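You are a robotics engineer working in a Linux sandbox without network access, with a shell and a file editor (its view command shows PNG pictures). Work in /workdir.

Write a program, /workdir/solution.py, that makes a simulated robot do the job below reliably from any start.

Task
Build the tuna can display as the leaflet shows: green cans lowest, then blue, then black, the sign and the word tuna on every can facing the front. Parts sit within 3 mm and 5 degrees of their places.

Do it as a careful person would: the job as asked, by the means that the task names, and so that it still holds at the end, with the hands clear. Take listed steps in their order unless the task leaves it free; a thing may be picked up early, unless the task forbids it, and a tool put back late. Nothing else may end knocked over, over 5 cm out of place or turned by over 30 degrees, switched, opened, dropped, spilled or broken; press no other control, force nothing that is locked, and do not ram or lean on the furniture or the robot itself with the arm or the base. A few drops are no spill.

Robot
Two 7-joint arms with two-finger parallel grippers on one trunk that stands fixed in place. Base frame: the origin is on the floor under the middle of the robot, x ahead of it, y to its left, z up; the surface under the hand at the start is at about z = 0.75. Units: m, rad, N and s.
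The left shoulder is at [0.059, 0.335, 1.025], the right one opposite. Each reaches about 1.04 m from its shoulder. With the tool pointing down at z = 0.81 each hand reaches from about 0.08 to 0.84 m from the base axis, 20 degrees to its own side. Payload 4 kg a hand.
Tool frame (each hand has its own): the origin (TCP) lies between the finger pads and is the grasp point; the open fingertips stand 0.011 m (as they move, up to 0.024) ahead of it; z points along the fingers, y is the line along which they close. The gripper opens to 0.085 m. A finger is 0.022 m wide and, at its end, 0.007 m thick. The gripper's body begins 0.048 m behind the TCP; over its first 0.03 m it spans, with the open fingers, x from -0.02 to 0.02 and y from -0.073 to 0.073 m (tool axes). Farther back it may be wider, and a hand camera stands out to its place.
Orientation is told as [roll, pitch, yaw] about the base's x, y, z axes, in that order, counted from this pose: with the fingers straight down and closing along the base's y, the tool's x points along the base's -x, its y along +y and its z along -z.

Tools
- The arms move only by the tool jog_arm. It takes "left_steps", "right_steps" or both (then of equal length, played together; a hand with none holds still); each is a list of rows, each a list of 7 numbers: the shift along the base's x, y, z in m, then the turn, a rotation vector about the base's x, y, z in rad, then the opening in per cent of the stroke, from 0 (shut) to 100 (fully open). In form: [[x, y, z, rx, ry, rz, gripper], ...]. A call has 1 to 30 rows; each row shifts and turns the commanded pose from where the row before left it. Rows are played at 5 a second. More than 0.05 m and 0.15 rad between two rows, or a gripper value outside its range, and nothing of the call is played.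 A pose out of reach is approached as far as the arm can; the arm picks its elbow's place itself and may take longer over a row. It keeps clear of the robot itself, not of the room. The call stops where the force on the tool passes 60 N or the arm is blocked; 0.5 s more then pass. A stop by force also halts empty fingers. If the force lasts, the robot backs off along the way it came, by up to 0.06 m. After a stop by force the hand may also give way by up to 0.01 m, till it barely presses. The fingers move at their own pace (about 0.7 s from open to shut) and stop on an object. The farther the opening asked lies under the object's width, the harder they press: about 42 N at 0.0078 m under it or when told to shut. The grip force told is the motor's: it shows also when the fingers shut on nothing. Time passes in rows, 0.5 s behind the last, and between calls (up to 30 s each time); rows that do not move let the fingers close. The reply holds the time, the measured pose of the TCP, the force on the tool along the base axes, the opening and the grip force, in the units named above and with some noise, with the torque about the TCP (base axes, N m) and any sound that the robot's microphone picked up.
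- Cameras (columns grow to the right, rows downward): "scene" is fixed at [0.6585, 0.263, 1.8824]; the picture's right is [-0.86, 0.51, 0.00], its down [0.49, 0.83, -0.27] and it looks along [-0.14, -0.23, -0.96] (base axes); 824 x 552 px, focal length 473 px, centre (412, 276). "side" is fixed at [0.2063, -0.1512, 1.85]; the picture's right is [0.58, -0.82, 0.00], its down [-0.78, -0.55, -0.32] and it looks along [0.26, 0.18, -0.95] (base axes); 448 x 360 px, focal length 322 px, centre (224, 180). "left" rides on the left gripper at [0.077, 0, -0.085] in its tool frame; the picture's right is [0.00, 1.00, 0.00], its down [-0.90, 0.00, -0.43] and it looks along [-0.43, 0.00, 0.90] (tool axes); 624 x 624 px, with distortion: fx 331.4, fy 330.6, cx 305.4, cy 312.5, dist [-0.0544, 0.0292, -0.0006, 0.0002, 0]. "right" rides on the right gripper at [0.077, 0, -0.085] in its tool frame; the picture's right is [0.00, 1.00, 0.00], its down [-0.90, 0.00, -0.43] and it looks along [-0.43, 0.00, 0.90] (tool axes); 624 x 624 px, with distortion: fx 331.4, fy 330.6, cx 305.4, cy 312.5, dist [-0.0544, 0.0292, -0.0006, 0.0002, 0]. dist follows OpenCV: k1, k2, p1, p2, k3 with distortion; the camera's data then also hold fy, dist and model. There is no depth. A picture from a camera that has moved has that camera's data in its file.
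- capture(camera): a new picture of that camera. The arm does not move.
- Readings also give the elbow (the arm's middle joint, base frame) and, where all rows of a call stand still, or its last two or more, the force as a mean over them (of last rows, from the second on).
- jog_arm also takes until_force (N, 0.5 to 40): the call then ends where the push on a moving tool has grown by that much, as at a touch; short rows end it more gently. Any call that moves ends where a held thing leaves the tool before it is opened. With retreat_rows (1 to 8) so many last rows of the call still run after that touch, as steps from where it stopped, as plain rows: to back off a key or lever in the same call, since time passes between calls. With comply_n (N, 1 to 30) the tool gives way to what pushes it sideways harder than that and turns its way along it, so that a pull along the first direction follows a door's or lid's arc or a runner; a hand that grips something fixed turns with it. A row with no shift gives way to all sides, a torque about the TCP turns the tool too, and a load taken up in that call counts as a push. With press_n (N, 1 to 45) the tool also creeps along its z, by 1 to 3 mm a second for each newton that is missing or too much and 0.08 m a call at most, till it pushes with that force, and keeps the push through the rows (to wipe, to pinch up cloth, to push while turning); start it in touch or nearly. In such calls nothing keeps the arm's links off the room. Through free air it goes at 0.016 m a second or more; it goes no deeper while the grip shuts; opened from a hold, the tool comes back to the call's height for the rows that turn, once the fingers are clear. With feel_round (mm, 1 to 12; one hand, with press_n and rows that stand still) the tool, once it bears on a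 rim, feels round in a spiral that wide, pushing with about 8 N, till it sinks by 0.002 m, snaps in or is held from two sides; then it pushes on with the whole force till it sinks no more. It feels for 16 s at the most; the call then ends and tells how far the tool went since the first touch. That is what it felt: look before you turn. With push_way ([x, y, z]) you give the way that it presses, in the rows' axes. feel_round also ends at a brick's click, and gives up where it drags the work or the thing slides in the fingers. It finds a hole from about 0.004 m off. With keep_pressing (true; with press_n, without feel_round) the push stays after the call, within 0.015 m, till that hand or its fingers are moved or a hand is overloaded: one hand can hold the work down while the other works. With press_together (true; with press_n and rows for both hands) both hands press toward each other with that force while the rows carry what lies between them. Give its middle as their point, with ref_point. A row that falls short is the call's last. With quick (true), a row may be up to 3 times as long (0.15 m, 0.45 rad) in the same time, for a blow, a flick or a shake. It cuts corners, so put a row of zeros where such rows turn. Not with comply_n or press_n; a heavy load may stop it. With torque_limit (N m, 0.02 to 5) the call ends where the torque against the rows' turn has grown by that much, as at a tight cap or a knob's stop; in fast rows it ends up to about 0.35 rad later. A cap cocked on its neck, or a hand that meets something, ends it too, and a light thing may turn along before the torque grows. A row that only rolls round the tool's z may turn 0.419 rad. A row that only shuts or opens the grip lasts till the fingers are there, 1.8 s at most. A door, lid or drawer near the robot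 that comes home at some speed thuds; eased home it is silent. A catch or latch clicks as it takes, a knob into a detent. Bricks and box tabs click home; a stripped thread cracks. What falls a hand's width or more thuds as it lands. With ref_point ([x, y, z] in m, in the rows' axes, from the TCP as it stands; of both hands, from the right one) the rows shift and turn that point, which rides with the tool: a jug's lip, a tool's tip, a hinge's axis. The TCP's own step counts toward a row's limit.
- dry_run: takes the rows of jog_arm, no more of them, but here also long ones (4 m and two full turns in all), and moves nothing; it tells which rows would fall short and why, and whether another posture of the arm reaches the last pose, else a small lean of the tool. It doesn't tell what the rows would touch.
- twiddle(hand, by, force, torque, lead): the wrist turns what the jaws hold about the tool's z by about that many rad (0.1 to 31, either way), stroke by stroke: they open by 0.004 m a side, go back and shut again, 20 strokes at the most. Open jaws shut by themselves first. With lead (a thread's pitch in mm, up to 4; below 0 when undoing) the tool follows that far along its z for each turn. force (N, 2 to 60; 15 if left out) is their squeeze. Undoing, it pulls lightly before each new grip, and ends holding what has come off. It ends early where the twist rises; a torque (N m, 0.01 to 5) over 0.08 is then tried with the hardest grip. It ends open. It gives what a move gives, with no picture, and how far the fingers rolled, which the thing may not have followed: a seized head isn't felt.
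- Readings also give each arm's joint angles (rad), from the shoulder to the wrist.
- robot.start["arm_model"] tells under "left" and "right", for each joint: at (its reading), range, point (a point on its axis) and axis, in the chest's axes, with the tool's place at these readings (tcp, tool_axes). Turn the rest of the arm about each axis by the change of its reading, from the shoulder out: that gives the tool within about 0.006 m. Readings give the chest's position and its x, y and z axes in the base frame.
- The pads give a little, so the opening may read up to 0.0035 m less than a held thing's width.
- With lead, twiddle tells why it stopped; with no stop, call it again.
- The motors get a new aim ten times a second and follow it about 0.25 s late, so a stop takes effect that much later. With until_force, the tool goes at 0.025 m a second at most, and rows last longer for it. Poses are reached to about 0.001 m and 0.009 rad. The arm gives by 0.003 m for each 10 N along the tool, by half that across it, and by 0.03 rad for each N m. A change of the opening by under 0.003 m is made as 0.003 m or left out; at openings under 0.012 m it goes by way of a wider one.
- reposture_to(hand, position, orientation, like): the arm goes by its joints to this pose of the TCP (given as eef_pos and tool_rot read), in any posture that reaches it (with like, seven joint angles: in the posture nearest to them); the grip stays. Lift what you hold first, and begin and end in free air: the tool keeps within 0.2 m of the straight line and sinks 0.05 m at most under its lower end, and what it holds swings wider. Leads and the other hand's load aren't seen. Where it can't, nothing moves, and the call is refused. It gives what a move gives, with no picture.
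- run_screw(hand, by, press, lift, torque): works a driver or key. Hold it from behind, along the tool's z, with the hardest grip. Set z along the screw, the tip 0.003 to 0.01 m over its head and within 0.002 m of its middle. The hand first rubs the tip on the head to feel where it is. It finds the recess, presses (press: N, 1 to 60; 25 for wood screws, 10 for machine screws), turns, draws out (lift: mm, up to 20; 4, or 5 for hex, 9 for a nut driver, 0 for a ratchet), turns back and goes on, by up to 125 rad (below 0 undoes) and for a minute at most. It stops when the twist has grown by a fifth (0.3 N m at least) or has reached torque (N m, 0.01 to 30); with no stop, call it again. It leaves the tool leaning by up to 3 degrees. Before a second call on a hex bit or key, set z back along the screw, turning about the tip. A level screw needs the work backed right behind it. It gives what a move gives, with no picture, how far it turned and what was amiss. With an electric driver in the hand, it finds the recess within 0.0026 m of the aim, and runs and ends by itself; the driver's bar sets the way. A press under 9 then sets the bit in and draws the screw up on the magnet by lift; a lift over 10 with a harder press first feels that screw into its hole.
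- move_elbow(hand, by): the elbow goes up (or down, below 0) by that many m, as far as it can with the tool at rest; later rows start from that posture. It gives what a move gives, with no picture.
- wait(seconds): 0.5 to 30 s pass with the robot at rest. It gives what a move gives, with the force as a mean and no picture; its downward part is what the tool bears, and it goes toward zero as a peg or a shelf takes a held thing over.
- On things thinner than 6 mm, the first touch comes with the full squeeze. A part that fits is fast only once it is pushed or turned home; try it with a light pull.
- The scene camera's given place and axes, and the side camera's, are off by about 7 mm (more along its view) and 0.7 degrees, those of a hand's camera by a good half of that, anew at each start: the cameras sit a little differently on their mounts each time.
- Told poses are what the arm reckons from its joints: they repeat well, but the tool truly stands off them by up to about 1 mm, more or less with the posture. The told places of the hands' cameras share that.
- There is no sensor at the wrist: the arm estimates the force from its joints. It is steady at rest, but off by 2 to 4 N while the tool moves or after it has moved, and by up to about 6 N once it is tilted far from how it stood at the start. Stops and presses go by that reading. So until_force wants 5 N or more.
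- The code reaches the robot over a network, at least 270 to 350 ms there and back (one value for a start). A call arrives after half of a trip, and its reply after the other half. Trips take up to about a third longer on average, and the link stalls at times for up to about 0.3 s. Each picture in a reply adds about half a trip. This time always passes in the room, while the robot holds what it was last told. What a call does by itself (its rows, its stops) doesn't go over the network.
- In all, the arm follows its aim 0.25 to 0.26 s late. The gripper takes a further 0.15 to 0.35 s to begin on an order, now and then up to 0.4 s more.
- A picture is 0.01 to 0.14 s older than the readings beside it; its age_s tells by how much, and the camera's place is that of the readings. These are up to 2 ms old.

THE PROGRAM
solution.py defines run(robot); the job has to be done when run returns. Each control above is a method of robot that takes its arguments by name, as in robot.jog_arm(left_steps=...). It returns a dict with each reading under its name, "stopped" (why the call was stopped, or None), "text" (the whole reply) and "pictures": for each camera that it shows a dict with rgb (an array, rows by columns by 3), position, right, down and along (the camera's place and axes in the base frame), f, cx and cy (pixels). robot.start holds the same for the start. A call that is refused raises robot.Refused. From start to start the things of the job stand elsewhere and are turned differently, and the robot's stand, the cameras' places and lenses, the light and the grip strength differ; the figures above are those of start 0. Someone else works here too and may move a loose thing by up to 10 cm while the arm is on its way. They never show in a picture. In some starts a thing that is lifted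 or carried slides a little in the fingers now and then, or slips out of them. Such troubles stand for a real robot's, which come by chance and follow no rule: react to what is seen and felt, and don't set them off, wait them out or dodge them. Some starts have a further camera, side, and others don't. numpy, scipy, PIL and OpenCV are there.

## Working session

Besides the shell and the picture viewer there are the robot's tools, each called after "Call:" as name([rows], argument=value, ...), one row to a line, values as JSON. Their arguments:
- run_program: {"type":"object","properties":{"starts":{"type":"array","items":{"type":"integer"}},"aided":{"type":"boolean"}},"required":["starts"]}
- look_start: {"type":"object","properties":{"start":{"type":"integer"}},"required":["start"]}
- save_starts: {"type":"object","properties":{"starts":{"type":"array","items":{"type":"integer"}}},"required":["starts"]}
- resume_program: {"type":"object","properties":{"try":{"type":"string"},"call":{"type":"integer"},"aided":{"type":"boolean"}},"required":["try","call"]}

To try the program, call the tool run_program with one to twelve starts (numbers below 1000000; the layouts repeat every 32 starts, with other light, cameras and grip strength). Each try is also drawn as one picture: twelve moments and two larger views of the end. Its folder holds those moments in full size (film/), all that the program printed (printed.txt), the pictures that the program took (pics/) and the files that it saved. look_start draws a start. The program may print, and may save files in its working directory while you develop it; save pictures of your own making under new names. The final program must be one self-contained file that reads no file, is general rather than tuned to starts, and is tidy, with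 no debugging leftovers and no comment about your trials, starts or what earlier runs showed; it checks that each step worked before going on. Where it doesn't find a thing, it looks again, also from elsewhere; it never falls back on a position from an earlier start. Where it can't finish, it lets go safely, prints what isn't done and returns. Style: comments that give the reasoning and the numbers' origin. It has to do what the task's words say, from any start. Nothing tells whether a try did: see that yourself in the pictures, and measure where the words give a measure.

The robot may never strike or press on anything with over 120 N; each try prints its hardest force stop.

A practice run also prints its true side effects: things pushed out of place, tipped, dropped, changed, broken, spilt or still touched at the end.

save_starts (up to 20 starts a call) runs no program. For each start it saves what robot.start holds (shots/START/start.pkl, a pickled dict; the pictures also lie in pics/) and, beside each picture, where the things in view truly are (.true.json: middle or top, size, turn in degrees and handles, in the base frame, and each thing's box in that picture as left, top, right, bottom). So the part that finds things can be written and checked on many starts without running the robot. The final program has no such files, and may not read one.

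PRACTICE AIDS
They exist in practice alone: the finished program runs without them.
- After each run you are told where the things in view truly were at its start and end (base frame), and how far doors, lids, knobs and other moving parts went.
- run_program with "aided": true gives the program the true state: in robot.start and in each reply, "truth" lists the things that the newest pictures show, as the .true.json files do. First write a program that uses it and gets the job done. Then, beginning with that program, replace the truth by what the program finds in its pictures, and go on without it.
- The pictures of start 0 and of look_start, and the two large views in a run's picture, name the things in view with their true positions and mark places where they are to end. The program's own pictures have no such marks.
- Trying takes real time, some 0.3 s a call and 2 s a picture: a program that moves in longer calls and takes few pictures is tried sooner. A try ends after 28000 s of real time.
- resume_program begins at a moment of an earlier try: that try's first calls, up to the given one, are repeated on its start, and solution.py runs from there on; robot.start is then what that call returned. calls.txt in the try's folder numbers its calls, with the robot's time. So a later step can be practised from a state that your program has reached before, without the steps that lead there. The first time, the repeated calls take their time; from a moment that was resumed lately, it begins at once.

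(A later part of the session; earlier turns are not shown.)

```bash
cd /workdir && sed -n 1,290p src/f_job.py
```

```text
from e_plan import *  # DEV
# ---------------------------------------------------------------------------- the job

class Mishap(Exception):
    """A step didn't work; it is tried again after a fresh look."""


class Stuck(Exception):
    """The job can't go on."""


# Tool poses (x and y from the bench's origin, z, yaw, lean) for the left hand; the right one
# mirrors them. Calibrating needs the leaflet seen from many directions.
LEAFLET_VIEWS = [(-.30, .10, .98, -10, 25), (-.30, -.02, .90, 15, 25), (-.29, .04, .92, 55, 15),
                 (-.29, .06, .90, 100, 0), (-.30, .03, .93, 150, -20), (-.32, .08, .89, 10, 5)]
TABLE_VIEWS = [(-.36, .26, .93, 10, 20), (-.28, .27, 1.0, 15, 5), (-.27, .40, .98, 25, 5),
               (-.20, .36, .95, 20, 15)]
MORE_TABLE_VIEWS = [(-.27, .30, .93, 70, 10), (-.25, .38, .95, 120, -10), (-.38, .38, .90, 20, 10)]
MIDDLE_VIEWS = [(-.38, .02, .98, 10, 20), (-.32, .12, 1.02, 15, 5), (-.27, .16, .98, -10, 15)]
# These count from a spot that is to be seen, and stand higher by as much as it is above the table.
CLOSE_VIEWS = [(-.06, .10, .85, -65, 32), (-.115, .035, .85, -22, 32), (-.115, -.04, .85, 22, 32)]

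TOUCH = 8         # N; the force reading is off by up to 4 N while the arm moves
SLOW = 1.5 * MM   # a row's length where a part may touch: a stop takes effect after 0.25 s
NUDGES = [(0, 0), (1.2, 0), (-1.2, 0), (0, 1.1), (0, -1.1), (2.4, 0), (-2.4, 0)]  # mm


class Job:
    def __init__(self, robot):
        self.robot = robot
        self.arms = [Arm(robot, "left"), Arm(robot, "right")]
        self.scene = None
        self.dead_ends = 0
        self.last = None     # the newest plan
        self.begun = None    # the plan that is under way
        self.carried = None  # the same, while its part is in the fingers
        self.sign_limit = 1.7 * MM  # of the 3 mm that are allowed, the rest is for the error of measuring

    # ------------------------------------------------------------------------ getting about

    def travel(self, arm, pose, unwind=False):
        """Along a free path; False if there is none. With unwind, the wrist ends as at home."""
        thing = self.carried.thing if self.carried and self.carried.arm is arm else None
        load = thing and thing.at(inv(self.carried.held))
        opening = arm.opening if thing else arm.asked_opening
        for _ in range(2):
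            paths = (path for path in self.scene.best_routes(arm, arm.joints, arm.tool, pose, opening, thing, load)
                     if not unwind or abs(arm.follow(arm.joints, path)[-1] - arm.POSTURE)[4:].max() < 1.5)
            path = next(filter(arm.can_play, paths), None)
            if path is None:
                break
            _ = arm.follow(arm.joints, path)[-1]  # DEV
            if not arm.play(arm.paced(path)):
                raise Mishap(f"The {arm.name} arm was {arm.stopped}.")
            if abs(arm.joints - _).max() > 0.3: note("joints differ", arm.joints, _)  # DEV
            if distance(arm.tool, pose) < 0.01 and angle(arm.tool, pose) < 4:
                return True
            print("   SHORT", arm.joints)  # DEV
        note("no route", arm.name, unwind, pose)  # DEV
        return False

    def feel_to(self, arm, pose, step):
        """Goes straight, unless the hand meets something. The force reading wanders, so only a
        second stop counts."""
        return any(arm.move(pose, step, until_force=TOUCH) for _ in range(2))

    def park(self, arm):
        """Out of the other arm's way, and back to the posture that the joints drift away from."""
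        for _ in range(3):
            # Farther in, the elbow keeps off the wall even if the wrist is bent backward.
            unturned = (shift(y=-inward * arm.side) @ tool_pose(*origin(arm.home), yaw_of(arm.tool))
                        for inward in (0.15, 0))
            if (distance(arm.tool, arm.home) < 0.02 or self.travel(arm, arm.home, unwind=True)
                    or any(self.travel(arm, pose) for pose in unturned)):
                return arm.straighten()
            self.feel_to(arm, shift(-0.02, 0, 0.05) @ arm.tool, 5 * MM)
        raise Stuck(f"The {arm.name} arm has no free way back.")

    def call(self, arm):
        """Leaves the bench to this arm."""
        for other in self.arms:
            if other is not arm:
                self.park(other)

    def tour(self, arm, spots, frame=None):
        self.call(arm)
        arm.asked_opening = FULL_OPENING
        frame = self.scene.bench.pose if frame is None else frame
        poses = [frame @ tool_pose(x, arm.side * y, z - TABLE_Z, arm.side * yaw, lean)
                 for x, y, z, yaw, lean in spots]
        return [arm.look() for pose in poses if self.travel(arm, pose)]

    # ------------------------------------------------------------------------ looking round

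    def get_ready(self):
        views = [View(self.robot.start["pictures"][arm.name], arm.opening, np.eye(4)) for arm in self.arms]
        for arm in self.arms:
            arm.straighten()
        for _ in range(2):
            views += [arm.look() for arm in self.arms]
            bench = find_bench(views)
            note("bench", bench)  # DEV
            if bench:
                break
            for arm in self.arms:
                arm.move(shift(0.05, -0.08 * arm.side, 0.05) @ arm.tool)
        else:
            raise Stuck("The bench isn't to be seen.")
        self.scene = Scene(self.arms, bench)
        left, right = map(self.calibrate, self.arms)
        face = replace(self.scene.leaflet, shape=LEAFLET_FACE)
        self.scene.leaflet.pose = fit(face, left + right, slide=0.04, twist=3)[0].pose
        self.scene.built = [self.find_base(left + right)]
        views = []
        for arm, of_base in zip(self.arms, (left, right)):
            self.calibrate_height(arm, of_base)
            search = self.search(arm, self.tour(arm, TABLE_VIEWS))
            self.scene.loose += find_parts(search, self.scene.missing, self.scene.besides())
            note("survey", *[t for t in self.scene.loose if self.scene.arms_for(t)[0] is arm])  # DEV
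            views += search.views
        self.scene.bench = fit_bench(*bench.pose[:2, 3], views, self.scene.besides())
        note("bench", self.scene.bench)  # DEV
        self.find_missing(self.arms[1])

    def calibrate(self, arm):
        views = []
        for rise in (0, 0.03):
            views += self.tour(arm, np.add(LEAFLET_VIEWS, [0, rise, rise, 0, 0]))
            for _ in range(2):  # the second round matches better, as it starts from the first
                arm.mount_error, scatter = calibrate(views, self.scene.leaflet.pose)
                for view in views:
                    view.pose = view.told @ arm.mount_error
            note("calibrated", len(views), scatter * 1000)  # DEV
            if scatter < 0.4 * MM:
                return views
        raise Stuck(f"The {arm.name} camera can't be calibrated.")

    def calibrate_height(self, arm, views):
        """The leaflet tells least where the camera sits along the fingers. That shows in how high
        the base seems to stand; a third of that is put down to the arm's own error."""
        base, _ = self.refit(self.scene.built[0], views, 4 * MM, self.scene.built[0].pose, (2 * MM, 0.1))
        along = shift(z=(base.pose[2, 3] - TABLE_Z) * 2 / 3)
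        note("height", _, along)  # DEV
        arm.mount_error = inv(CAMERA_MOUNT) @ along @ CAMERA_MOUNT @ arm.mount_error

    def find_base(self, views):
        x, y, _ = origin(self.scene.bench.pose)
        for arm in (*self.arms, None):
            found = find_parts(Search(views, (x - 0.43, x - 0.15), (y - 0.3, y + 0.3), 2 * MM), ["base"], [])
            note("base", *found)  # DEV
            if found:
                return found[0]
            views = arm and self.tour(arm, MIDDLE_VIEWS)
        raise Stuck("The display's base isn't to be seen.")

    def search(self, arm, views):
        """A search of this arm's half of the bench and of the middle."""
        x, y, _ = origin(self.scene.bench.pose)
        return Search(views, (x - 0.44, x + 0.02), sorted([y - 0.15 * arm.side, y + 0.62 * arm.side]),
                      2 * MM, [self.scene.leaflet])

    def find_missing(self, first, views=()):
        """Looks for parts that aren't accounted for: first with this arm, then from elsewhere.
        What doesn't show clearly as lying on the table is looked for in all other ways too."""
        scene, other = self.scene, self.arms[first is self.arms[0]]
        seen = {first: list(views), other: []}
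        for spots, arm in itertools.product((TABLE_VIEWS, MIDDLE_VIEWS, MORE_TABLE_VIEWS), (first, other)):
            if not scene.missing:
                return
            if spots is not TABLE_VIEWS or arm is other: print("   MISSING", scene.missing)  # DEV
            self.park(arm)
            seen[arm] += self.tour(arm, spots)
            search = self.search(arm, seen[arm][-7:])
            for disorder, least in ((0, 0.62), (1, 0.62), (2, 0.47)):
                scene.loose += find_parts(search, scene.missing, scene.besides(), disorder, least)
            note("survey", *[t for t in scene.loose if scene.arms_for(t)[0] is arm])  # DEV

    def refit(self, thing, views, slide, pose, firm=(0.3 * MM, 0.1)):
        """A thing fitted anew near this pose, with the fit's quality."""
        others = self.scene.besides(thing)
        found, quality = fit(thing.at(pose), views, others, slide=slide, twist=4, firm=firm)
        if thing.kind in CANS:
            turned, match = read_label(found, views, others)
            found = turned if match > 0.55 else found
        return found, quality

    # ------------------------------------------------------------------------ picking up

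    def pick(self, plan):
        """Comes nearer in steps and looks at each, since someone may move the part meanwhile."""
        arm, thing, grip = plan.arm, plan.thing, plan.grip
        self.begun = self.last = plan
        planned, views = thing.pose, []
        grip.cost += 0.5  # a second try takes another grip, if one is nearly as good
        arm.asked_opening = grip.opening
        if not self.travel(arm, planned @ grip.before @ shift(z=-APPROACH)):
            raise Mishap(f"No free way to the {thing.kind}.")
        for back in (0.04, 0.0, None):
            views.append(arm.look())
            found, quality = self.refit(thing, views[-1:], 6 * MM, thing.pose)
            if quality < 0.4 or distance(found.pose, planned) > 6 * MM or angle(found.pose, planned) > 8:
                note("pick?", back, quality, found)  # DEV
                raise Mishap(f"The {thing.kind} isn't as it was.")
            if distance(found.pose, thing.pose) > 2 * MM:
                views = views[-1:]
            thing.pose = found.pose
            if len(views) > 1:  # two views also tell how high the hand truly is
                thing.pose = self.refit(thing, views, 2 * MM, thing.pose, (MM, 0.1))[0].pose
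            aim = thing.pose @ grip.before @ shift(z=-(back or 0))
            if back is not None and not self.feel_to(arm, aim, 5 * MM):
                if distance(arm.tool, aim) > 4 * MM:
                    raise Mishap(f"The fingers met something beside the {thing.kind}.")
                arm.move(shift(z=MM) @ arm.tool)  # so near the end, that was the table
        note("pick", quality, thing)  # DEV
        plan.picked = thing.at(thing.pose), views[-1]
        arm.grip(0)
        note("gripped", arm.opening * 1000, arm.force)  # DEV
        if abs(arm.opening - grip.width) > 4 * MM:
            raise Mishap(f"The fingers didn't get the {thing.kind}.")
        if thing.kind not in CANS:  # the fingers have pushed it to their middle
            found, quality = self.fit_held(thing, arm.tool @ inv(grip.held), arm.look())
            note("centred", quality, found, grip.held @ inv(arm.tool) @ found.pose)  # DEV
            if quality > 0.6:
                plan.grip = replace(grip, held=inv(found.pose) @ arm.tool)
        self.carried, plan.held = plan, plan.grip.held

    def lift(self, plan):
        """Straight up and free. From the post that goes slowly, or the hand would stray and jam it."""
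        rise = self.scene.lift(plan.part_pose)
        return plan.arm.move(rise @ plan.arm.tool, 0.015 if rise[2, 3] == LIFT else 3 * MM)

    # ------------------------------------------------------------------------ putting down

    def holds(self, plan):
        return plan.arm.opening > plan.grip.width - 6 * MM

    def fit_held(self, thing, pose, view):
        """A part in the fingers, near this pose or slid along the pads, with the fit's quality."""
        guess, others, pads = thing.at(pose), self.scene.besides(thing), view.tool @ turn("x", 90)
        slid = (fit(guess, [view], others, pads, 5 * MM * n, 3 * n, (0.5 * MM, 0.4)) for n in (1, 2, 3))
        return functools.reduce(likelier, slid, fit(guess, [view], others, pose, 1.5 * MM, 1, (MM, 0.7)))

    def look_at_held(self, plan):
        """Takes a view and finds the part in the fingers in it. If it has slid, the plan's grip
        is put right. In that view the part then counts as a piece of the hand."""
        arm, thing = plan.arm, plan.thing
        view = arm.look()
        if not self.holds(plan):
            raise Mishap(f"The {thing.kind} has slipped out of the fingers.")
        guess = thing.at(arm.tool @ inv(plan.grip.held))
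        found = track_label(*plan.picked, guess, view) if thing.kind in CANS else None
        quality = 9  # DEV
        if found is None:
            found, quality = self.fit_held(thing, guess.pose, view)
            if quality < 0.5 or angle(found.pose, guess.pose) > 10:
                note("held?", quality, found)  # DEV
                raise Mishap(f"The {thing.kind} has shifted too far in the fingers.")
            if thing.kind in CANS:
                found = track_label(*plan.picked, found, view) or found
        note("held", quality, found, inv(guess.pose) @ found.pose)  # DEV
        plan.held = inv(found.pose) @ arm.tool
        if distance(found.pose, guess.pose) > 4 * MM or angle(found.pose, guess.pose) > 4:
            print("   SLID", thing.kind, np.round(origin(inv(guess.pose) @ found.pose) * 1000, 1), round(angle(found.pose, guess.pose), 1))  # DEV
            plan.grip = replace(plan.grip, held=plan.held)
        view.hand.append(found)
        return view

    def find_support(self, support, views, held=None, slide=4 * MM):
        """The base or a shelf as these views show it, which includes how far the arm is off in
        height."""
        found, quality = fit(support, views, self.scene.besides(support, held), slide=slide, twist=3, firm=(MM, 0.2))
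        note("support", quality, found, inv(support.pose) @ found.pose)  # DEV
        if quality < 0.4:
            raise Mishap(f"The {support.kind} isn't as it was.")
        self.scene.slide(support, found.pose)
        return found

    def find_post_top(self, plan, view):
        """How far the post's top is from where it should be: the post can lean by 3 degrees. The
        part hides it, so the hand looks from nearby, unturned to keep the arm's errors the same."""
        arm, thing, post = plan.arm, plan.thing, plan.place.support
        top = post.skin[post.skin[:, 2] > post.skin[:, 2].max() - 0.04]
        views, start = [], arm.tool
        for y in (0.03, -0.03, 0):
            poses = [shift(x, y, z) @ start for x in (-0.04, -0.065, -0.09) for z in (-0.008, -0.04)]
            seen = [view.would_see(pose, top, []).mean() for pose in poses]
            for share, pose in sorted(zip(np.round(seen, 1), poses), key=lambda pair: -pair[0]):
                if len(views) < 2 and share > 0.3 and self.travel(arm, pose):
                    views.append(self.look_at_held(plan))
                    break
```

```bash
cd /workdir && sed -n 290,545p src/f_job.py
```

```text
                    break
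        if not views or not self.travel(arm, start):
            raise Mishap(f"No free way for the {thing.kind}.")
        found, quality = fit(post, views, self.scene.besides(post, thing), slide=7 * MM, twist=0, firm=(MM, 1))
        note("post", quality, found, inv(post.pose) @ found.pose)  # DEV
        if quality < 0.4:
            raise Mishap("The post isn't as it was.")
        end = [0, 0, POST_LENGTH * MM / 2]
        return shift(*apply(found.pose, end) - apply(post.pose, end))

    def insert(self, plan):
        """Lowers the part into its place, and checks that it went all the way down. If it didn't,
        it is tried again a little off, mostly along the line of sight, where pictures tell least."""
        arm, thing, place = plan.arm, plan.thing, plan.place
        on_post = place.support.kind == "post"
        views = [self.look_at_held(plan)]
        for ahead, aside in NUDGES:
            nudge = shift(*apply(turn("z", yaw_of(arm.tool)), [ahead * MM, aside * MM, 0]))
            if on_post:
                nudge = nudge @ self.find_post_top(plan, views[-1])
            for _ in range(4):
                if not on_post:  # fitted to the same pictures, so that the camera's errors cancel
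                    place = replace(place, support=self.find_support(plan.place.support, views, thing))
                if self.scene.room_to_place(arm, thing, plan.place, plan.grip, -2 * MM) < -2 * MM:
                    raise Mishap(f"The {thing.kind} has slid so that the hand has no room.")
                mouth = nudge @ place.pose(place.depth + 3 * MM)
                miss = inv(mouth) @ plan.part_pose
                note("miss", miss)  # DEV
                if np.linalg.norm(origin(miss) * [1, 1, 0.1]) < 0.6 * MM and angle(miss, np.eye(4)) < 1:
                    break
                # The joints stick in small steps to the side, so the hand always comes from above.
                above = shift(z=9 * MM) @ mouth @ plan.held
                arm.play(line(arm.tool, above, 5 * MM) + line(above, mouth @ plan.held, 3 * MM))
                views = [views[0], self.look_at_held(plan)]
            # What goes over the post ends above the socket, so that the post stands upright.
            seat = shift(z=nudge[2, 3]) @ place.pose() if on_post else nudge @ place.pose()
            stages = [(shift(z=-9 * MM) @ mouth, SLOW), (shift(z=4 * MM) @ seat, 4 * MM), (shift(z=-MM) @ seat, SLOW)]
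            for pose, step in stages if place.depth > 0.01 else stages[-1:]:
                aim = pose @ plan.held
                if not arm.move(aim, step, until_force=TOUCH) or distance(arm.tool, aim) > 3 * MM:
                    break
            note("down", bool(arm.stopped), arm.force, (origin(arm.tool) - origin(aim)) * 1000)  # DEV
            self.look_at_held(plan)
            note("seat", inv(seat) @ plan.part_pose)  # DEV
            if plan.part_pose[2, 3] - seat[2, 3] < min(place.depth / 2, 4 * MM):
                return
            print("   RETRY", thing.kind)  # DEV
            arm.move(shift(z=mouth[2, 3] + 0.02 - plan.part_pose[2, 3]) @ arm.tool, 3 * MM)
            views = [self.look_at_held(plan)]
        raise Mishap(f"The {thing.kind} doesn't go into its place.")

    def set_down(self, arm, pose):
        """Lowers the hand to this pose, or till what it holds stands on the table."""
        if self.feel_to(arm, shift(z=5 * MM) @ pose, 3 * MM):
            arm.move(shift(z=-MM) @ pose, SLOW, until_force=TOUCH)

    def let_go(self, arm, opening):
        arm.grip(opening)
        self.carried = None
        arm.move(arm.tool @ shift(z=-APPROACH), 0.015)

    def carry(self, plan):
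        arm, thing, place = plan.arm, plan.thing, plan.place
        if not self.lift(plan):
            raise Mishap(f"The {thing.kind} didn't come up ({arm.stopped}).")
        if not self.travel(arm, place.pose(place.depth + HOVER) @ plan.grip.held):
            raise Mishap(f"There is no free way for the {thing.kind}.")
        if place.seated:
            self.insert(plan)
        else:
            self.look_at_held(plan)
            self.set_down(arm, place.pose() @ plan.held)

    def transfer(self, plan):
        arm, thing, place = plan.arm, plan.thing, plan.place
        note("PLAN", thing.kind, arm.name, place.support.kind, yaw_of(plan.grip.held), 180 - tilt_of(plan.grip.held), plan.grip.width * 1000)  # DEV
        self.pick(plan)
        if plan.grip.width:
            self.carry(plan)
        else:
            way = shift(*origin(place.pose() - thing.pose)[:2])
            arm.move(way @ arm.tool, 4 * MM, press_n=10, push_way=[0, 0, -1])
            note("dragged", arm.force, arm.stopped, way)  # DEV
        self.let_go(arm, plan.grip.width + RELEASE)
        thing.pose, self.begun = place.pose(), None

    # ------------------------------------------------------------------------ after a mishap

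    def set_aside(self, plan):
        """Puts what the hand holds on a free spot, or else back where it came from."""
        arm, thing, grip = plan.arm, plan.thing, plan.grip
        yaws = yaw_of(plan.picked[0].pose) + np.array([0, 45, -45, 90, -90, 135, -135, 180])
        ways = [turn("z", yaw) @ attitude for attitude in attitudes(thing.kind) for yaw in yaws]
        spots = (place.pose() @ grip.held for place in self.scene.free_places(arm, thing, ways)
                 if self.scene.room_to_place(arm, thing, place, grip) >= 0)
        for pose in itertools.chain(itertools.islice(spots, 12), [plan.picked[1].tool]):
            if self.travel(arm, shift(z=LIFT) @ pose):
                self.set_down(arm, pose)
                return self.let_go(arm, grip.width + RELEASE)
        self.set_down(arm, shift(z=TABLE_Z - arm.tool[2, 3]) @ arm.tool)
        self.let_go(arm, grip.width + RELEASE)

    def empty_hand(self):
        """Backs out of the plan that is under way."""
        plan, arm = self.begun, self.begun.arm
        arm.grip(arm.asked_opening)  # a stop halts the fingers; if the part is gone, they shut
        if self.carried and self.holds(plan):
            self.lift(plan)
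            self.set_aside(plan)
        elif self.carried:
            self.carried = None
            arm.look()  # DEV
            arm.move(shift(z=LIFT) @ arm.tool)
        elif distance(arm.tool, plan.thing.pose @ plan.grip.before) < APPROACH - 0.01:
            self.let_go(arm, plan.grip.opening)
        self.begun = None

    def suspect(self, kind):
        """What wants a close look after a mishap: the part, or the base if the hand was over it."""
        base = self.scene.built[0]
        if not self.begun:
            return next((thing for thing in self.scene.loose if thing.kind == kind), base)
        return base if np.hypot(*origin(self.begun.arm.tool - base.pose)[:2]) < 0.18 else self.begun.thing

    def recover(self, suspect):
        """A part that falls or is moved may push others, so all on that side are found anew."""
        scene, plan = self.scene, self.begun
        arm = plan.arm if plan else scene.arms_for(suspect)[0]
        if plan:
            self.empty_hand()
        self.park(arm)
        views = self.tour(arm, CLOSE_VIEWS, shift(*suspect.pose[:2, 3], TABLE_Z + 0.06))
        scene.loose = [thing for thing in scene.loose if scene.arms_for(thing)[0] is not arm
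                       and not (plan and thing is plan.thing)]
        if suspect.kind == "base":
            found, quality = self.refit(suspect, views, 0.015, suspect.pose, (MM, 0.2))
            note("base again", quality, found)  # DEV
            scene.slide(suspect, (found if quality > 0.4 else self.find_base(views)).pose)
        self.find_missing(arm, views)

    # ------------------------------------------------------------------------ the steps

    def review(self, places):
        """Looks at the display from three sides. Gives the part in each place as it sits on the
        base, or None where it isn't to be seen."""
        base = self.scene.built[0]
        views = self.tour(self.last.arm, CLOSE_VIEWS, shift(*base.pose[:2, 3], places[0].seated.middle[2]))
        as_seen = self.find_support(base, views).pose @ inv(base.pose)
        results = []
        for place in places:
            thing, seat = place.seated, as_seen @ place.pose()
            if thing.kind == "sign":
                framed = Thing("sign", FRAMED_SIGN, seat)
                found, quality = fit(framed, views, self.scene.besides(thing), firm=(MM, 1))
            else:
                found, quality = self.refit(thing, views, 6 * MM, seat, (MM, 1))
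            note("review", quality, found, inv(seat) @ found.pose, len(views))  # DEV
            results.append(found.at(inv(as_seen) @ found.pose) if quality > 0.35 else None)
        return results

    def right_post(self, sign, place):
        """The post has play in its socket, and the laden shelves keep it as it leans. So the sign
        is moved to its place without lifting it, which takes the post along."""
        way = shift(*(origin(place.pose()) - origin(sign.pose))[:2])
        plan = self.scene.plan_move(sign, place)
        print("   RIGHTING", np.round(origin(way) * 1000, 1))  # DEV
        if plan:
            self.call(plan.arm)
            self.pick(plan)
            plan.arm.move(way @ plan.picked[0].pose @ plan.held, SLOW, until_force=TOUCH)
            self.let_go(plan.arm, plan.grip.width + RELEASE)
            self.begun = None

    def approve(self, places):
        """Whether the parts in these places sit right. One that doesn't counts as loose again."""
        for place, found in zip(places, self.review(places)):
            seat, thing = place.pose(), place.seated
            # All the way down, a can is held to 1 mm by its pocket; the post's lean is put right last.
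            if not found or abs(found.pose - seat)[2, 3] > 3 * MM or distance(found.pose, seat) > 8 * MM or (
                    abs(yaw_of(inv(seat) @ found.pose)) > 3.5 or tilt_of(found.pose) > 4.5):
                print("   BAD?", thing.kind)  # DEV
                self.scene.built.remove(thing)
                self.scene.loose.append(thing.at(found.pose if found else seat))
                return False
            if thing.kind == "sign" and distance(found.pose, seat) > self.sign_limit:
                self.sign_limit = min(self.sign_limit + 0.4 * MM, 3 * MM)
                thing.pose = found.pose
                self.right_post(thing, place)
                return False
        return True

    def advance(self, goal):
        """Makes one move toward filling a place. Where there is none, a fresh look may show one."""
        plan = self.scene.choose(goal)
        self.dead_ends = 0 if plan else self.dead_ends + 1
        if not plan:
            raise (Mishap if self.dead_ends < 3 else Stuck)(f"There is no {goal.seated.kind} that a hand can bring.")
        self.transfer(plan)
        if plan.place is goal:
            goal.seated.pose = goal.pose()
            self.scene.loose.remove(plan.thing)
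            self.scene.built.append(goal.seated)

    def build(self):
        """Takes the leaflet's steps in their order, and checks each before the next one."""
        self.get_ready()
        built = self.scene.built
        steps = leaflet_steps(built[0])
        steps = dev_steps(self, steps)  # DEV
        number, suspect, tries = 0, None, Counter()
        while number < len(steps):
            kind = steps[number][0].seated.kind
            empty = [place for place in steps[number] if place.seated not in built]
            tries[len(built)] += 1
            if tries[len(built)] > 16:
                raise Stuck(f"The {kind} won't go to its place.")
            try:
                if suspect:
                    self.recover(suspect)
                    suspect = None
                for arm in self.arms:
                    self.park(arm)
                if empty:
                    self.advance(empty[0])
                elif self.approve(steps[number]):
                    number += 1
            except Mishap as mishap:
                print(mishap)
                suspect = suspect or self.suspect(kind)
                if suspect is built[0] and self.carried and number and empty == steps[number]:
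                    number -= 1  # the part may have fallen onto the step before

    def finish(self):
        """Leaves the hands empty and clear."""
        if self.begun:
            self.empty_hand()
        for arm in self.arms if self.scene else ():
            self.park(arm)


def run(robot):
    job = Job(robot)
    try:
        job.build()
        print("The display is built.")
    except (Stuck, Mishap, robot.Refused) as reason:
        built = Counter(thing.kind for thing in job.scene.built) if job.scene else Counter()
        print("Not done:", reason, "Still to be placed:", ", ".join((KIT - built).elements()))
    try:
        job.finish()
    except (Stuck, Mishap, robot.Refused) as reason:
        print("The hands aren't clear:", reason)
```

```bash
cd /workdir && cat src/a_geo.py
```

```text
"""Builds the tuna can display: post, green cans, long shelf, blue cans, short shelf,
black cans, sign, in the leaflet's order.

The fits leave less than a millimetre of play, so both hand cameras are calibrated first.
Every part is found by fitting the edges of its shape to pictures: on the table, again in
the fingers together with its place, and a last time after it has been let go. A part that
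cannot go to its place with one grip is first set down nearer and turned.

Poses are 4 x 4 matrices in the base frame, in metres; angles are in degrees. A part's own
x points to its back, y to the left and z up, so at yaw 0 it faces the robot.
"""
import functools
import itertools
from collections import Counter
from dataclasses import dataclass, replace

import cv2
import numpy as np
from scipy import fft, ndimage, optimize
from scipy.spatial.transform import Rotation

MM = 0.001


# ---------------------------------------------------------------------------- poses

def shift(x=0.0, y=0.0, z=0.0):
    pose = np.eye(4)
    pose[:3, 3] = x, y, z
    return pose


def rotate(vector):
    """The pose for a rotation vector in rad."""
    pose = np.eye(4)
    pose[:3, :3] = cv2.Rodrigues(np.array(vector, float))[0]
    return pose


def turn(axis, degrees):
    return rotate(np.eye(3)["xyz".index(axis)] * np.radians(degrees))


def inv(pose):
    return np.linalg.inv(pose)


def apply(pose, points):
    return np.asarray(points) @ pose[:3, :3].T + pose[:3, 3]


def origin(pose):
    return pose[:3, 3].copy()


def wrap(degrees):
    return (degrees + 180.0) % 360.0 - 180.0


def yaw_of(pose):
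    return np.degrees(np.arctan2(-pose[0, 1], pose[1, 1]))


def tilt_of(pose):
    return np.degrees(np.arccos(np.clip(pose[2, 2], -1, 1)))


def rotation_between(a, b):
    return Rotation.from_matrix(b[:3, :3] @ a[:3, :3].T).as_rotvec()


def distance(a, b):
    return np.linalg.norm(origin(a) - origin(b))


def angle(a, b):
    return np.degrees(np.linalg.norm(rotation_between(a, b)))


def unit(vectors):
    return vectors / (np.linalg.norm(vectors, axis=-1, keepdims=True) + 1e-12)


def tool_pose(x, y, z, yaw=0.0, lean=0.0, roll=0.0):
    """Fingers down. Yaw 0 has the camera toward the robot; the hand leans to the camera's side."""
    down = np.diag([-1.0, 1.0, -1.0, 1.0])
    return shift(x, y, z) @ turn("z", yaw) @ turn("y", -lean) @ turn("x", roll) @ down


def line(a, b, step=0.03, level=False, laps=0, rows=1):
    """Poses from a to b, one for each row of jog_arm. The spin about the tool's own axis (or,
    to keep a load level, about the vertical) is kept apart from the rest of the rotation, so
    that whole laps can be added to it: the wrist may have to go the long way round."""
    axis = np.array([0.0, 0.0, -1.0]) if level else a[:3, 2]
    *vector, scalar = Rotation.from_rotvec(rotation_between(a, b)).as_quat()
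    spin = 2 * np.arctan2(axis @ vector, scalar) + 2 * np.pi * laps
    rest = rotation_between(a, rotate(-spin * axis) @ b)
    swept = abs(spin) + np.linalg.norm(rest)
    rows = int(np.ceil(max(distance(a, b) / step, swept / 0.14, rows) - 0.02))  # a row may turn 0.15 rad
    poses = []
    for s in np.arange(1, rows + 1) / rows:
        ahead = s * spin if level else spin
        pose = rotate(ahead * axis) @ rotate(s * rest) @ rotate((s * spin - ahead) * axis) @ a
        pose[:3, 3] = (1 - s) * origin(a) + s * origin(b)
        poses.append(pose)
    return poses


# ---------------------------------------------------------------------------- shapes

class Boxes:
    """A solid made of boxes (x0, x1, y0, y1, z0, z1), given in mm."""

    def __init__(self, *boxes, spacing=3):
        corners = np.sort(np.array(boxes, float).reshape(-1, 3, 2), axis=2) * MM
        self.low, self.high = corners[..., 0], corners[..., 1]
        self.spacing = spacing * MM
        low, high = self.low.min(axis=0), self.high.max(axis=0)
        self.ball = (low + high) / 2, np.linalg.norm(high - low) / 2

    def distance(self, points):
        beyond = np.maximum(self.low[:, None] - points, points - self.high[:, None])
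        outside = np.linalg.norm(np.maximum(beyond, 0), axis=2)
        return (outside + np.minimum(beyond.max(axis=2), 0)).min(axis=0)

    def hides(self, points, eye, grow):
        """For each point, whether the solid, grown by that much, is in the way to the eye."""
        ray = eye - points + 1e-12
        a = (self.low[:, None] - grow - points) / ray
        b = (self.high[:, None] + grow - points) / ray
        enter, leave = np.minimum(a, b).max(axis=2), np.maximum(a, b).min(axis=2)
        return (np.maximum(enter, 0) < np.minimum(leave, 1)).any(axis=0)

    def skin(self):
        """Points on the surface, closer together than the thinnest part is thick."""
        points = []
        for low, high in zip(self.low, self.high):
            ticks = [np.linspace(a, b, int((b - a) / 0.009) + 2) for a, b in zip(low, high)]
            grid = np.stack(np.meshgrid(*ticks), axis=-1).reshape(-1, 3)
            points.append(grid[((grid == low) | (grid == high)).any(axis=1)])
        return np.concatenate(points)

    def ridges(self):
        """Points on the edges, the edges' directions, and their two faces' normals."""
        rows = []
        for (low, high), along in itertools.product(zip(self.low, self.high), range(3)):
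            i, j = (along + 1) % 3, (along + 2) % 3
            count = int((high[along] - low[along]) / self.spacing)
            for si, sj in itertools.product((-1, 1), repeat=2):
                a, b = si * np.eye(3)[i], sj * np.eye(3)[j]
                for s in np.arange(1, count) / max(count, 1):
                    point = np.where(a + b > 0, high, low)
                    point[along] += s * (high[along] - low[along])
                    rows.append((point, np.eye(3)[along], a, b))
        points, ways, a, b = np.array(rows).transpose(1, 0, 2)
        beyond, by_a, by_b = (self.distance(points + 0.2 * MM * probe) > 0 for probe in (a + b, a - b, b - a))
        convex, concave = beyond & by_a & by_b, ~beyond & (by_a != by_b)
        a[~by_a] *= -1
        b[~by_b] *= -1
        return [values[convex | concave] for values in (points, ways, a, b)]

    def ridges_seen(self, eye):
        points, _, a, b = self.ridges
        seen = ~self.hides(points + 0.05 * MM * (a + b), eye, 0)
        return [values[seen] for values in self.ridges]

    def edges(self, eye):
        """The edge points that the eye sees, and the edges' directions."""
        return self.ridges_seen(eye)[:2]


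class Cylinder:
    """A solid round the z axis, given in mm."""

    def __init__(self, radius, bottom, top):
        self.radius, self.bottom, self.top = radius * MM, bottom * MM, top * MM
        self.ball = np.array([0, 0, bottom + top]) * MM / 2, np.hypot(radius, (top - bottom) / 2) * MM

    def distance(self, points):
        side = np.hypot(points[:, 0], points[:, 1]) - self.radius
        ends = np.maximum(self.bottom - points[:, 2], points[:, 2] - self.top)
        return (np.hypot(np.maximum(side, 0), np.maximum(ends, 0))
                + np.minimum(np.maximum(side, ends), 0))

    def hides(self, points, eye, grow):
        ray = eye - points + 1e-12
        a, b = (ray[:, :2] ** 2).sum(axis=1), (ray * points)[:, :2].sum(axis=1)
        c = (points[:, :2] ** 2).sum(axis=1) - (self.radius + grow) ** 2
        root = np.sqrt(np.maximum(b * b - a * c, 0))
        ends = (np.array([[self.bottom - grow], [self.top + grow]]) - points[:, 2]) / ray[:, 2]
        enter = np.maximum((-b - root) / a, ends.min(axis=0))
        leave = np.minimum((-b + root) / a, ends.max(axis=0))
        return np.maximum(enter, 0) < np.minimum(leave, 1)

    def wall(self, radians, heights):
        radians, heights = np.broadcast_arrays(radians, heights)
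        return np.stack([self.radius * np.cos(radians), self.radius * np.sin(radians), heights], -1)

    def skin(self):
        heights = np.linspace(self.bottom, self.top, int((self.top - self.bottom) / 0.02) + 2)
        return self.wall(np.radians(np.arange(0, 360, 15)), heights[:, None]).reshape(-1, 3)


@dataclass(eq=False)
class Thing:
    kind: str
    shape: object
    pose: np.ndarray

    def at(self, pose):
        return replace(self, pose=pose)

    def flipped(self, axis):
        """The same outline, half a turn round one of its own axes."""
        centre = shift(*self.shape.ball[0])
        return self.at(self.pose @ centre @ turn(axis, 180) @ inv(centre))

    def hides(self, points, eye, grow=1.5 * MM):
        back = inv(self.pose)
        return self.shape.hides(apply(back, points), apply(back, eye), grow)

    @property
    def skin(self):
        return apply(self.pose, self.shape.skin)

    @property
    def middle(self):
        return apply(self.pose, self.shape.ball[0])


def clearance(points, things, margins=0.0, enough=0.06):
    """The smallest gap between the things and the points, each grown by its margin."""
    gap, margins = enough, np.broadcast_to(margins, len(points))
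    for thing in things:
        local = (points - thing.pose[:3, 3]) @ thing.pose[:3, :3]
        centre, radius = thing.shape.ball
        offsets = local - centre
        near = np.einsum("ij,ij->i", offsets, offsets) < (radius + max(gap, 0) + margins) ** 2
        if near.any():
            gap = min(gap, (thing.shape.distance(local[near]) - margins[near]).min())
    return gap


# ---------------------------------------------------------------------------- the kit
# Sizes in mm, measured in calibrated close-up pictures.

PITCH = 60           # from pocket to pocket
POCKET = 54.7        # inner width, for cans of 53
RIM = 4              # height of the pockets' rims
ROW_X = -52.3        # the pockets' middle, from the post
PLATE, SOCKET_TOP, SHELF_FLOOR, CAN_HEIGHT, POST_LENGTH = 14, 44, 7, 38, 164
SIGN_SOCKET = 20     # how far the sign goes down over the post
LABEL = Cylinder(25.65, 2, 34)  # a can's wall lies 1 mm inside its rims


class Can(Cylinder):
    def edges(self, eye):
        """The can's outline, the lid's two rings and the label's ends. The rest of the bare metal
        mirrors the room, so its edges come and go."""
        facing = np.arctan2(eye[1], eye[0])
        half = np.arccos(min(LABEL.radius / np.hypot(eye[0], eye[1]), 1))
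        ring = np.radians(np.arange(-177, 180, 6))
        far, near = ring[abs(ring) > half], ring[abs(ring) < half - 0.15]
        arcs = [(far, 25.1, 37.2), (near, 25.1, 0.8), (ring[::2], 18.5, 35.7), (ring[::3], 11.5, 35.7),
                (near[::2], 25.65, 35.3), (near[1::2], 25.65, 33.9), (near, 25.65, 2.2)]
        points = [Cylinder(radius, 0, 0).wall(facing + arc, z * MM) for arc, radius, z in arcs]
        ways = [unit(np.cross([0, 0, 1], p)) for p in points]
        for rim, way in zip(points[:2], ways):  # the rims are beads 2 mm thick
            rim += MM * unit(np.cross(way, eye - rim))
        if half > 0.5:
            points += [LABEL.wall(facing + side, np.linspace(4, 32, 11) * MM) for side in (-half, half)]
            ways += [np.tile([0.0, 0.0, 1.0], (22, 1))]
        return np.concatenate(points), np.concatenate(ways)


class Post(Boxes):
    def edges(self, eye):
        """It is so dark that only its outline shows: the edges with nothing of it behind them."""
        points, ways = super().edges(eye)
        outline = ~self.hides(points, 2 * points - eye, -0.05 * MM)
        return points[outline], ways[outline]


class Base(Boxes):
    def edges(self, eye):
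        """The plate is rounded off by 2 mm, and its foot merges with its shadow: it has a sharp
        edge only where the line of sight grazes its top or a corner."""
        points, ways, a, b = self.ridges_seen(eye)
        on_a, on_b = (((eye - points) * normal).sum(axis=1, keepdims=True) for normal in (a, b))
        plate = (points[:, 2] < (PLATE + 0.1) * MM) & (self.distance(points + [0, 0, MM]) > 0.1 * MM)
        plate |= points[:, 2] < (PLATE - 0.1) * MM
        sharp = ~plate | ((on_a * on_b < 0)[:, 0] & (points[:, 2] > 0))
        inset = 2 * MM * plate[:, None] * (a + b - unit(abs(on_b) * a + abs(on_a) * b))
        return (points - inset)[sharp], ways[sharp]


def pocket_rims(count, floor):
    front, back, top = ROW_X - POCKET / 2, ROW_X + POCKET / 2, floor + RIM
    middles = (np.arange(count) - (count - 1) / 2) * PITCH
    end = middles[-1] + POCKET / 2 + PITCH - POCKET
    boxes = [(front - 2, front, -end, end, floor, top), (back, back + 2, -end, end, floor, top)]
    return boxes + [(front, back, a, b, floor, top)
                    for a, b in zip([-end, *(middles + POCKET / 2)], [*(middles - POCKET / 2), end])]


def collar(front, side, bottom, top):
    """The four walls round a hole that leaves the post, 12 by 30, a play of 0.6 all round."""
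    return [(front, -6.6, -side, side, bottom, top), (6.6, 13, -side, side, bottom, top),
            (-6.6, 6.6, -side, -15.6, bottom, top), (-6.6, 6.6, 15.6, side, bottom, top)]


TAB = collar(ROW_X + POCKET / 2 + 2, 23, 0, SHELF_FLOOR + RIM)  # at the back of a shelf


def shelf(count):
    rims = pocket_rims(count, SHELF_FLOOR)
    front, back, end = rims[0][0], rims[1][1], rims[0][3]
    return Boxes((front, back, -end, end, 0, SHELF_FLOOR), *rims, *TAB)


# The base, the shelves and the sign have their origin on the post's axis, at their foot.
CAN = Can(26.5, 0, CAN_HEIGHT)
CANS = ("green can", "blue can", "black can")
SHAPES = {
    "base": Base((-92.2, 23.6, -135, 135, 0, PLATE), *pocket_rims(4, PLATE),
                 *collar(-12.5, 23.7, PLATE, SOCKET_TOP)),
    "post": Post((-6, 6, -15, 15, -80, 80), (-4, 4, -13, 13, -82, 82), spacing=2),  # chamfered ends
    "long shelf": shelf(3),
    "short shelf": shelf(2),
    "sign": Boxes((-12, 12, -65, 65, 0, 50)),
    **dict.fromkeys(CANS, CAN),
}
# In front of the leaflet, the sign's printed frame shows better than its cream outline.
FRAMED_SIGN = Boxes((-12, 12, -65, 65, 0, 50),
                    *((-12.3, -12, y - 0.7, y + 0.7, 2.2, 47.8) for y in (-62, 62)),
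                    *((-12.3, -12, -62.7, 62.7, z - 0.7, z + 0.7) for z in (2.9, 47.1)))
KIT = Counter({"base": 1, "post": 1, "green can": 4, "long shelf": 1, "blue can": 3,
               "short shelf": 1, "black can": 2, "sign": 1})


def part(kind, pose):
    return Thing(kind, SHAPES[kind], pose)


# The bench has its origin on its back edge. Walls run along that edge and the right one. The
# leaflet leans back by 30 degrees; SHEET is its face, from the foot, to within 3 cm.
TABLE_Z = 0.75
BENCH = Boxes((-415, 0, -603, 583, -25, 0), spacing=12)
SHEET = shift(-0.196, 0, 0.005) @ turn("y", -60)
SHEET_WIDTH, SHEET_HEIGHT = 0.42, 0.30
LEAFLET_FACE = Boxes((0, 300, -210, 210, -3, 0), spacing=6)
LEAFLET = Boxes((0, 300, -210, 210, -270, 0))  # with the room that its stand takes
WALLS = Boxes((0, 500, -1000, 2000, -750, 2000), (-2000, 500, -1000, -603, -750, 2000))


# ---------------------------------------------------------------------------- the hand

def tip_ahead(opening):
    """How far the fingertips stand ahead of the TCP. They swing on links 57 mm long, which
    gives the 11 mm (open) to 24 mm (shut) of the gripper's description."""
    return np.sqrt(0.0572 ** 2 - (opening / 2 - 0.005) ** 2) - 0.0322


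@functools.lru_cache(maxsize=None)
def hand_pieces(opening_mm):
    """The hand in its tool frame, in mm, as measured in pictures from the other hand."""
    pad, tip = opening_mm / 2, tip_ahead(opening_mm * MM) / MM

    def link(y0, z0, y1, z1, half_width):
        pose = shift(0, y0 * MM, z0 * MM) @ turn("x", np.degrees(np.arctan2(z1 - z0, y1 - y0)))
        return Boxes((-half_width, half_width, 0, np.hypot(y1 - y0, z1 - z0), -6, 6)), pose

    finger = [(Boxes((-11, 11, pad, pad + 7, tip - 38, tip),
                     (-9, 9, pad + 7, pad + 12, tip - 42, tip - 5),
                     (-14, 14, pad + 5, pad + 28, tip - 53, tip - 40)), np.eye(4)),
              link(pad + 9, tip - 40, 13, -75, 20),
              link(pad + 24, tip - 41, 59, tip - 98, 14)]
    pieces = [(shape, turn("z", side) @ pose) for side in (0, 180) for shape, pose in finger]
    body = Boxes((-16, 16, -22, 22, -60, -47),       # palm
                 (-18, 18, -55, 55, -100, -60),
                 (-56, -30, -18, 18, -118, -80),     # box opposite the camera
                 (35, 72, -46, 46, -166, -134))      # housing at the wrist
    pieces += [(body, np.eye(4)), (Cylinder(39, -240, -98), np.eye(4)),
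               (Cylinder(52, -355, -240), np.eye(4))]
    return [Thing("hand", shape, pose) for shape, pose in pieces]


# The hand camera in the tool frame, as described; its case is a 26 mm cube behind the lens.
CAMERA_MOUNT = shift(0.0767, 0, -0.0843) @ turn("z", 90) @ turn("x", -25.5)
CAMERA_CASE = Thing("hand", Boxes((-13, 13, -13, 13, -27, 0)), CAMERA_MOUNT)
FULL_OPENING = 0.085


@functools.lru_cache(maxsize=None)
def hand_skin(opening_mm):
    """Points on the hand, and a margin for each: 1 mm at the fingertips, 15 mm at the wrist."""
    points = np.concatenate([piece.skin for piece in hand_pieces(opening_mm) + [CAMERA_CASE]])
    return points, MM + 0.04 * (tip_ahead(opening_mm * MM) - points[:, 2])


def hand_clearance(tool, opening, things, enough=0.02):
    points, margins = hand_skin(round(opening / MM))
    return clearance(apply(tool, points), things, margins, enough)
```

```bash
cd /workdir && for s in 36 9 37 2; do echo == $s; head -c 900 runs/015_start$s/printed.txt; echo; grep -n -i "blocked\|leant" runs/015_start$s/calls.txt | head -3 | cut -c1-300; done; ls runs/015_start36; cat dev/m_sign.py; cat dev/hook.py
```

```text
== 36
'}
   STOP 174 stopped in row 27 (right hand): the arm was blocked; the commanded pose is now the measured one stopped in row 27 [1.2, 0.8, 0.1] 1.297
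   EXTRA 174 {'the right forearm leant on something, up to 48 N': ''}
The right arm was stopped in row 27 (right hand): the arm was blocked; the commanded pose is now the measured one.
Not done: The post won't go to its place. Still to be placed: post, green can, green can, green can, green can, long shelf, blue can, blue can, blue can, short shelf, black can, black can, sign
   EXTRA 176 {'the right forearm leant on something, up to 10 N': ''}
 calls 176 t 433.8 cpu 75 MB 266

== 9
ured one.
   EXTRA 299 {'the right forearm leant on something, up to 17 N': ''}
   STOP 303 stopped in row 8 (right hand): the arm was blocked; the commanded pose is now the measured one stopped in row 8  [-0.3, 1.6, 0.3] 1.388
   EXTRA 303 {'the right forearm leant on something, up to 24 N': ''}
The right arm was stopped in row 8 (right hand): the arm was blocked; the commanded pose is now the measured one.
Not done: The sign won't go to its place. Still to be placed: green can, green can, green can, green can, long shelf, blue can, blue can, blue can, short shelf, black can, black can, sign
 calls 306 t 766.5 cpu 135 MB 254

== 37
): the arm was blocked (forearm on something outside); the commanded pose is now  stopped in row 27 [2.4, 0.2, 1.8] 1.21
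   EXTRA 174 {'the right forearm leant on something, up to 66 N': ''}
The right arm was stopped in row 27 (right hand): the arm was blocked (forearm on something outside); the commanded pose is now the measured one.
Not done: The post won't go to its place. Still to be placed: post, green can, green can, green can, green can, long shelf, blue can, blue can, blue can, short shelf, black can, black can, sign
   EXTRA 176 {'the right forearm leant on something, up to 8 N': ''}
 calls 176 t 417.9 cpu 82 MB 266

== 2
he arm was blocked (forearm on something outside); the commanded pose is now  stopped in row 24 [1.2, -0.7, -0.2] 1.171
   EXTRA 176 {'the right forearm leant on something, up to 45 N': ''}
The right arm was stopped in row 24 (right hand): the arm was blocked (forearm on something outside); the commanded pose is now the measured one.
Not done: The post won't go to its place. Still to be placed: post, green can, green can, green can, green can, long shelf, blue can, blue can, blue can, short shelf, black can, black can, sign
   EXTRA 178 {'the right forearm leant on something, up to 12 N': ''}
 calls 178 t 429.4 cpu 100 MB 263

calls.txt
film
film.png
log.pkl
notes.txt
pics
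printed.txt
solution.py
MODE='sign'


# ---- dev hook
import pickle, time, traceback, resource
NAMES={'display base':'base','display post':'post','small sweet corn can':'green can','small spring water can':'blue can','small hot pepper can':'black can','long shelf':'long shelf','short shelf':'short shelf','display sign':'sign'}
class Rec:
    def __init__(s,r): s._r=r; s.start=r.start; s.Refused=r.Refused; s.n=0; s.pic=0; s.truth=r.start.get('truth'); s.last=r.start; s.log=[]; s.all=[]
    def __getattr__(s,n):
        def f(**k):
            r=getattr(s._r,n)(**k); s.n+=1
            if n=='capture':
                s.truth=r.get('truth'); s.pic=s.n; s.all=(s.all+[s.truth])[-6:]
                s.log.append(('pic',s.n,k['camera'],{a:b for a,b in r['pictures'][k['camera']].items() if a!='rgb'},s.last[k['camera']+'_opening'],s.truth))
            elif n=='dry_run':
                if 'every row is in reach' not in r: print(f'{s.n} dry',str({a:b for a,b in r.items() if 'short' in a})[:260])
            else:
                s.last=r
                h='left' if 'left_steps' in k else 'right'
                if r['stopped']: print(f'{s.n} stop' if 'as was asked' in r['stopped'] else f'   STOP {s.n} '+r['stopped'][:110],r['stopped'][:17],r[h+'_contact_force'],r[h+'_joint angles'][5])
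                ex={a:b for a,b in r.items() if not a.startswith(('left','right','chest','stopped','hardest','stops so')) and a not in('text','truth','pictures','stopped','t','taken')}
                if ex: print('   EXTRA',s.n,str(ex)[:300])
            return r
        return f
def fmt(v,d=1): return '['+' '.join(f'{x:.{d}f}' for x in v)+']'
def note(*a):
    out=[]
    for x in a:
        if isinstance(x,Thing):
            tr=sum(REC.all,[]) if a[0] in('survey','base') and REC.truth is not None else REC.truth
            T=[t for t in tr or [] if NAMES.get(t['name'])==x.kind]
            if T:
                t=min(T,key=lambda t:np.linalg.norm(t['centre']-x.middle));dy=wrap(yaw_of(x.pose)-t['yaw']-90)
                if x.kind=='post': dy=wrap(2*dy)/2
                out.append(f"{x.kind} err{fmt((x.middle-t['centre'])*1000)} {dy:.1f}d"+(f" tilt{t['tilt']}" if t['tilt']%90 else ''))
            else: out.append(f'{x.kind}@{fmt(x.middle*1000)} {yaw_of(x.pose):.1f}d')
        elif isinstance(x,np.ndarray) and x.shape==(4,4): out.append(fmt(origin(x)*1000)+fmt(np.degrees(rotation_between(np.eye(4),x))))
        elif isinstance(x,np.ndarray): out.append(fmt(x,2 if len(x)==7 else 1))
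        elif isinstance(x,(float,np.floating)): out.append(f'{x:.2f}')
        else: out.append(str(x)[:150])
    print(f"{REC.n}/{REC.pic} t{REC.last['t']:.0f}",*out)
    if JOB and JOB[0].scene:
        S=JOB[0].scene
        REC.log.append(('state',REC.n,a[0],S.bench.pose,[(t.kind,t.pose) for t in S.built],[(t.kind,t.pose) for t in S.loose],[(r.mount_error,r.tool,r.joints) for r in S.arms],[(x.kind,x.pose) for x in a if isinstance(x,Thing)]))
_run=run;JOB=[];_init=Job.__init__
def _i(self,robot): _init(self,robot); JOB[:]=[self]
Job.__init__=_i
def run(robot):
    global REC
    REC=Rec(robot)
    try: _run(REC)
    except Exception: traceback.print_exc()
    finally:
        pickle.dump(REC.log,open('log.pkl','wb'))
        open('notes.txt','w').write(''.join(LINES)); _print(''.join(l for l in LINES if not l[0].isdigit())[-600:],'calls',REC.n,'t',REC.last['t'],'cpu %.0f'%time.process_time(),'MB',resource.getrusage(0).ru_maxrss//1024)
_print=print;LINES=[]
def print(*a): LINES.append(' '.join(map(str,a))+'\n'); open('notes.txt','a').write(LINES[-1])

MODE=None
def dev_steps(job,steps):
    if not MODE: return steps
    rng=np.random.default_rng(int(abs(job.scene.built[0].pose[0,3])*1e7)%1000003)
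    if MODE=='sign': steps=[steps[0],steps[-1]];drops=Counter({'sign':2,'post':1})
    if MODE=='cans': steps=steps[:4];drops=Counter({'green can':2,'long shelf':2,'blue can':3})
    _travel=Job.travel;done=set()
    def travel(self,arm,pose,unwind=False):
        p=self.carried
        if p and p.place.seated and drops[p.thing.kind]>0 and distance(pose,p.place.pose(p.place.depth+HOVER)@p.grip.held)<1e-6 and distance(arm.tool,pose)>.12:
            drops[p.thing.kind]-=1
            path=next(self.scene.best_routes(arm,arm.joints,arm.tool,pose,arm.opening,p.thing,p.thing.at(inv(p.held))));path=arm.paced(path)
            k=int(len(path)*(rng.uniform(0.55,1) if MODE=='cans' else rng.choice([0,0,rng.uniform()])));rows=arm.rows(path[:k+3]);rows[k:]=[r[:6]+[100*(arm.opening+.006)/.085] for r in rows[k:]]
            for i in range(0,len(rows),30): arm.read(self.robot.jog_arm(**{arm.name+'_steps':rows[i:i+30]}))
            arm.rest(1);print('   TESTDROP',REC.n,p.thing.kind,k,len(path));raise Mishap('dropped')
        return _travel(self,arm,pose,unwind)
    Job.travel=travel
    return steps
```

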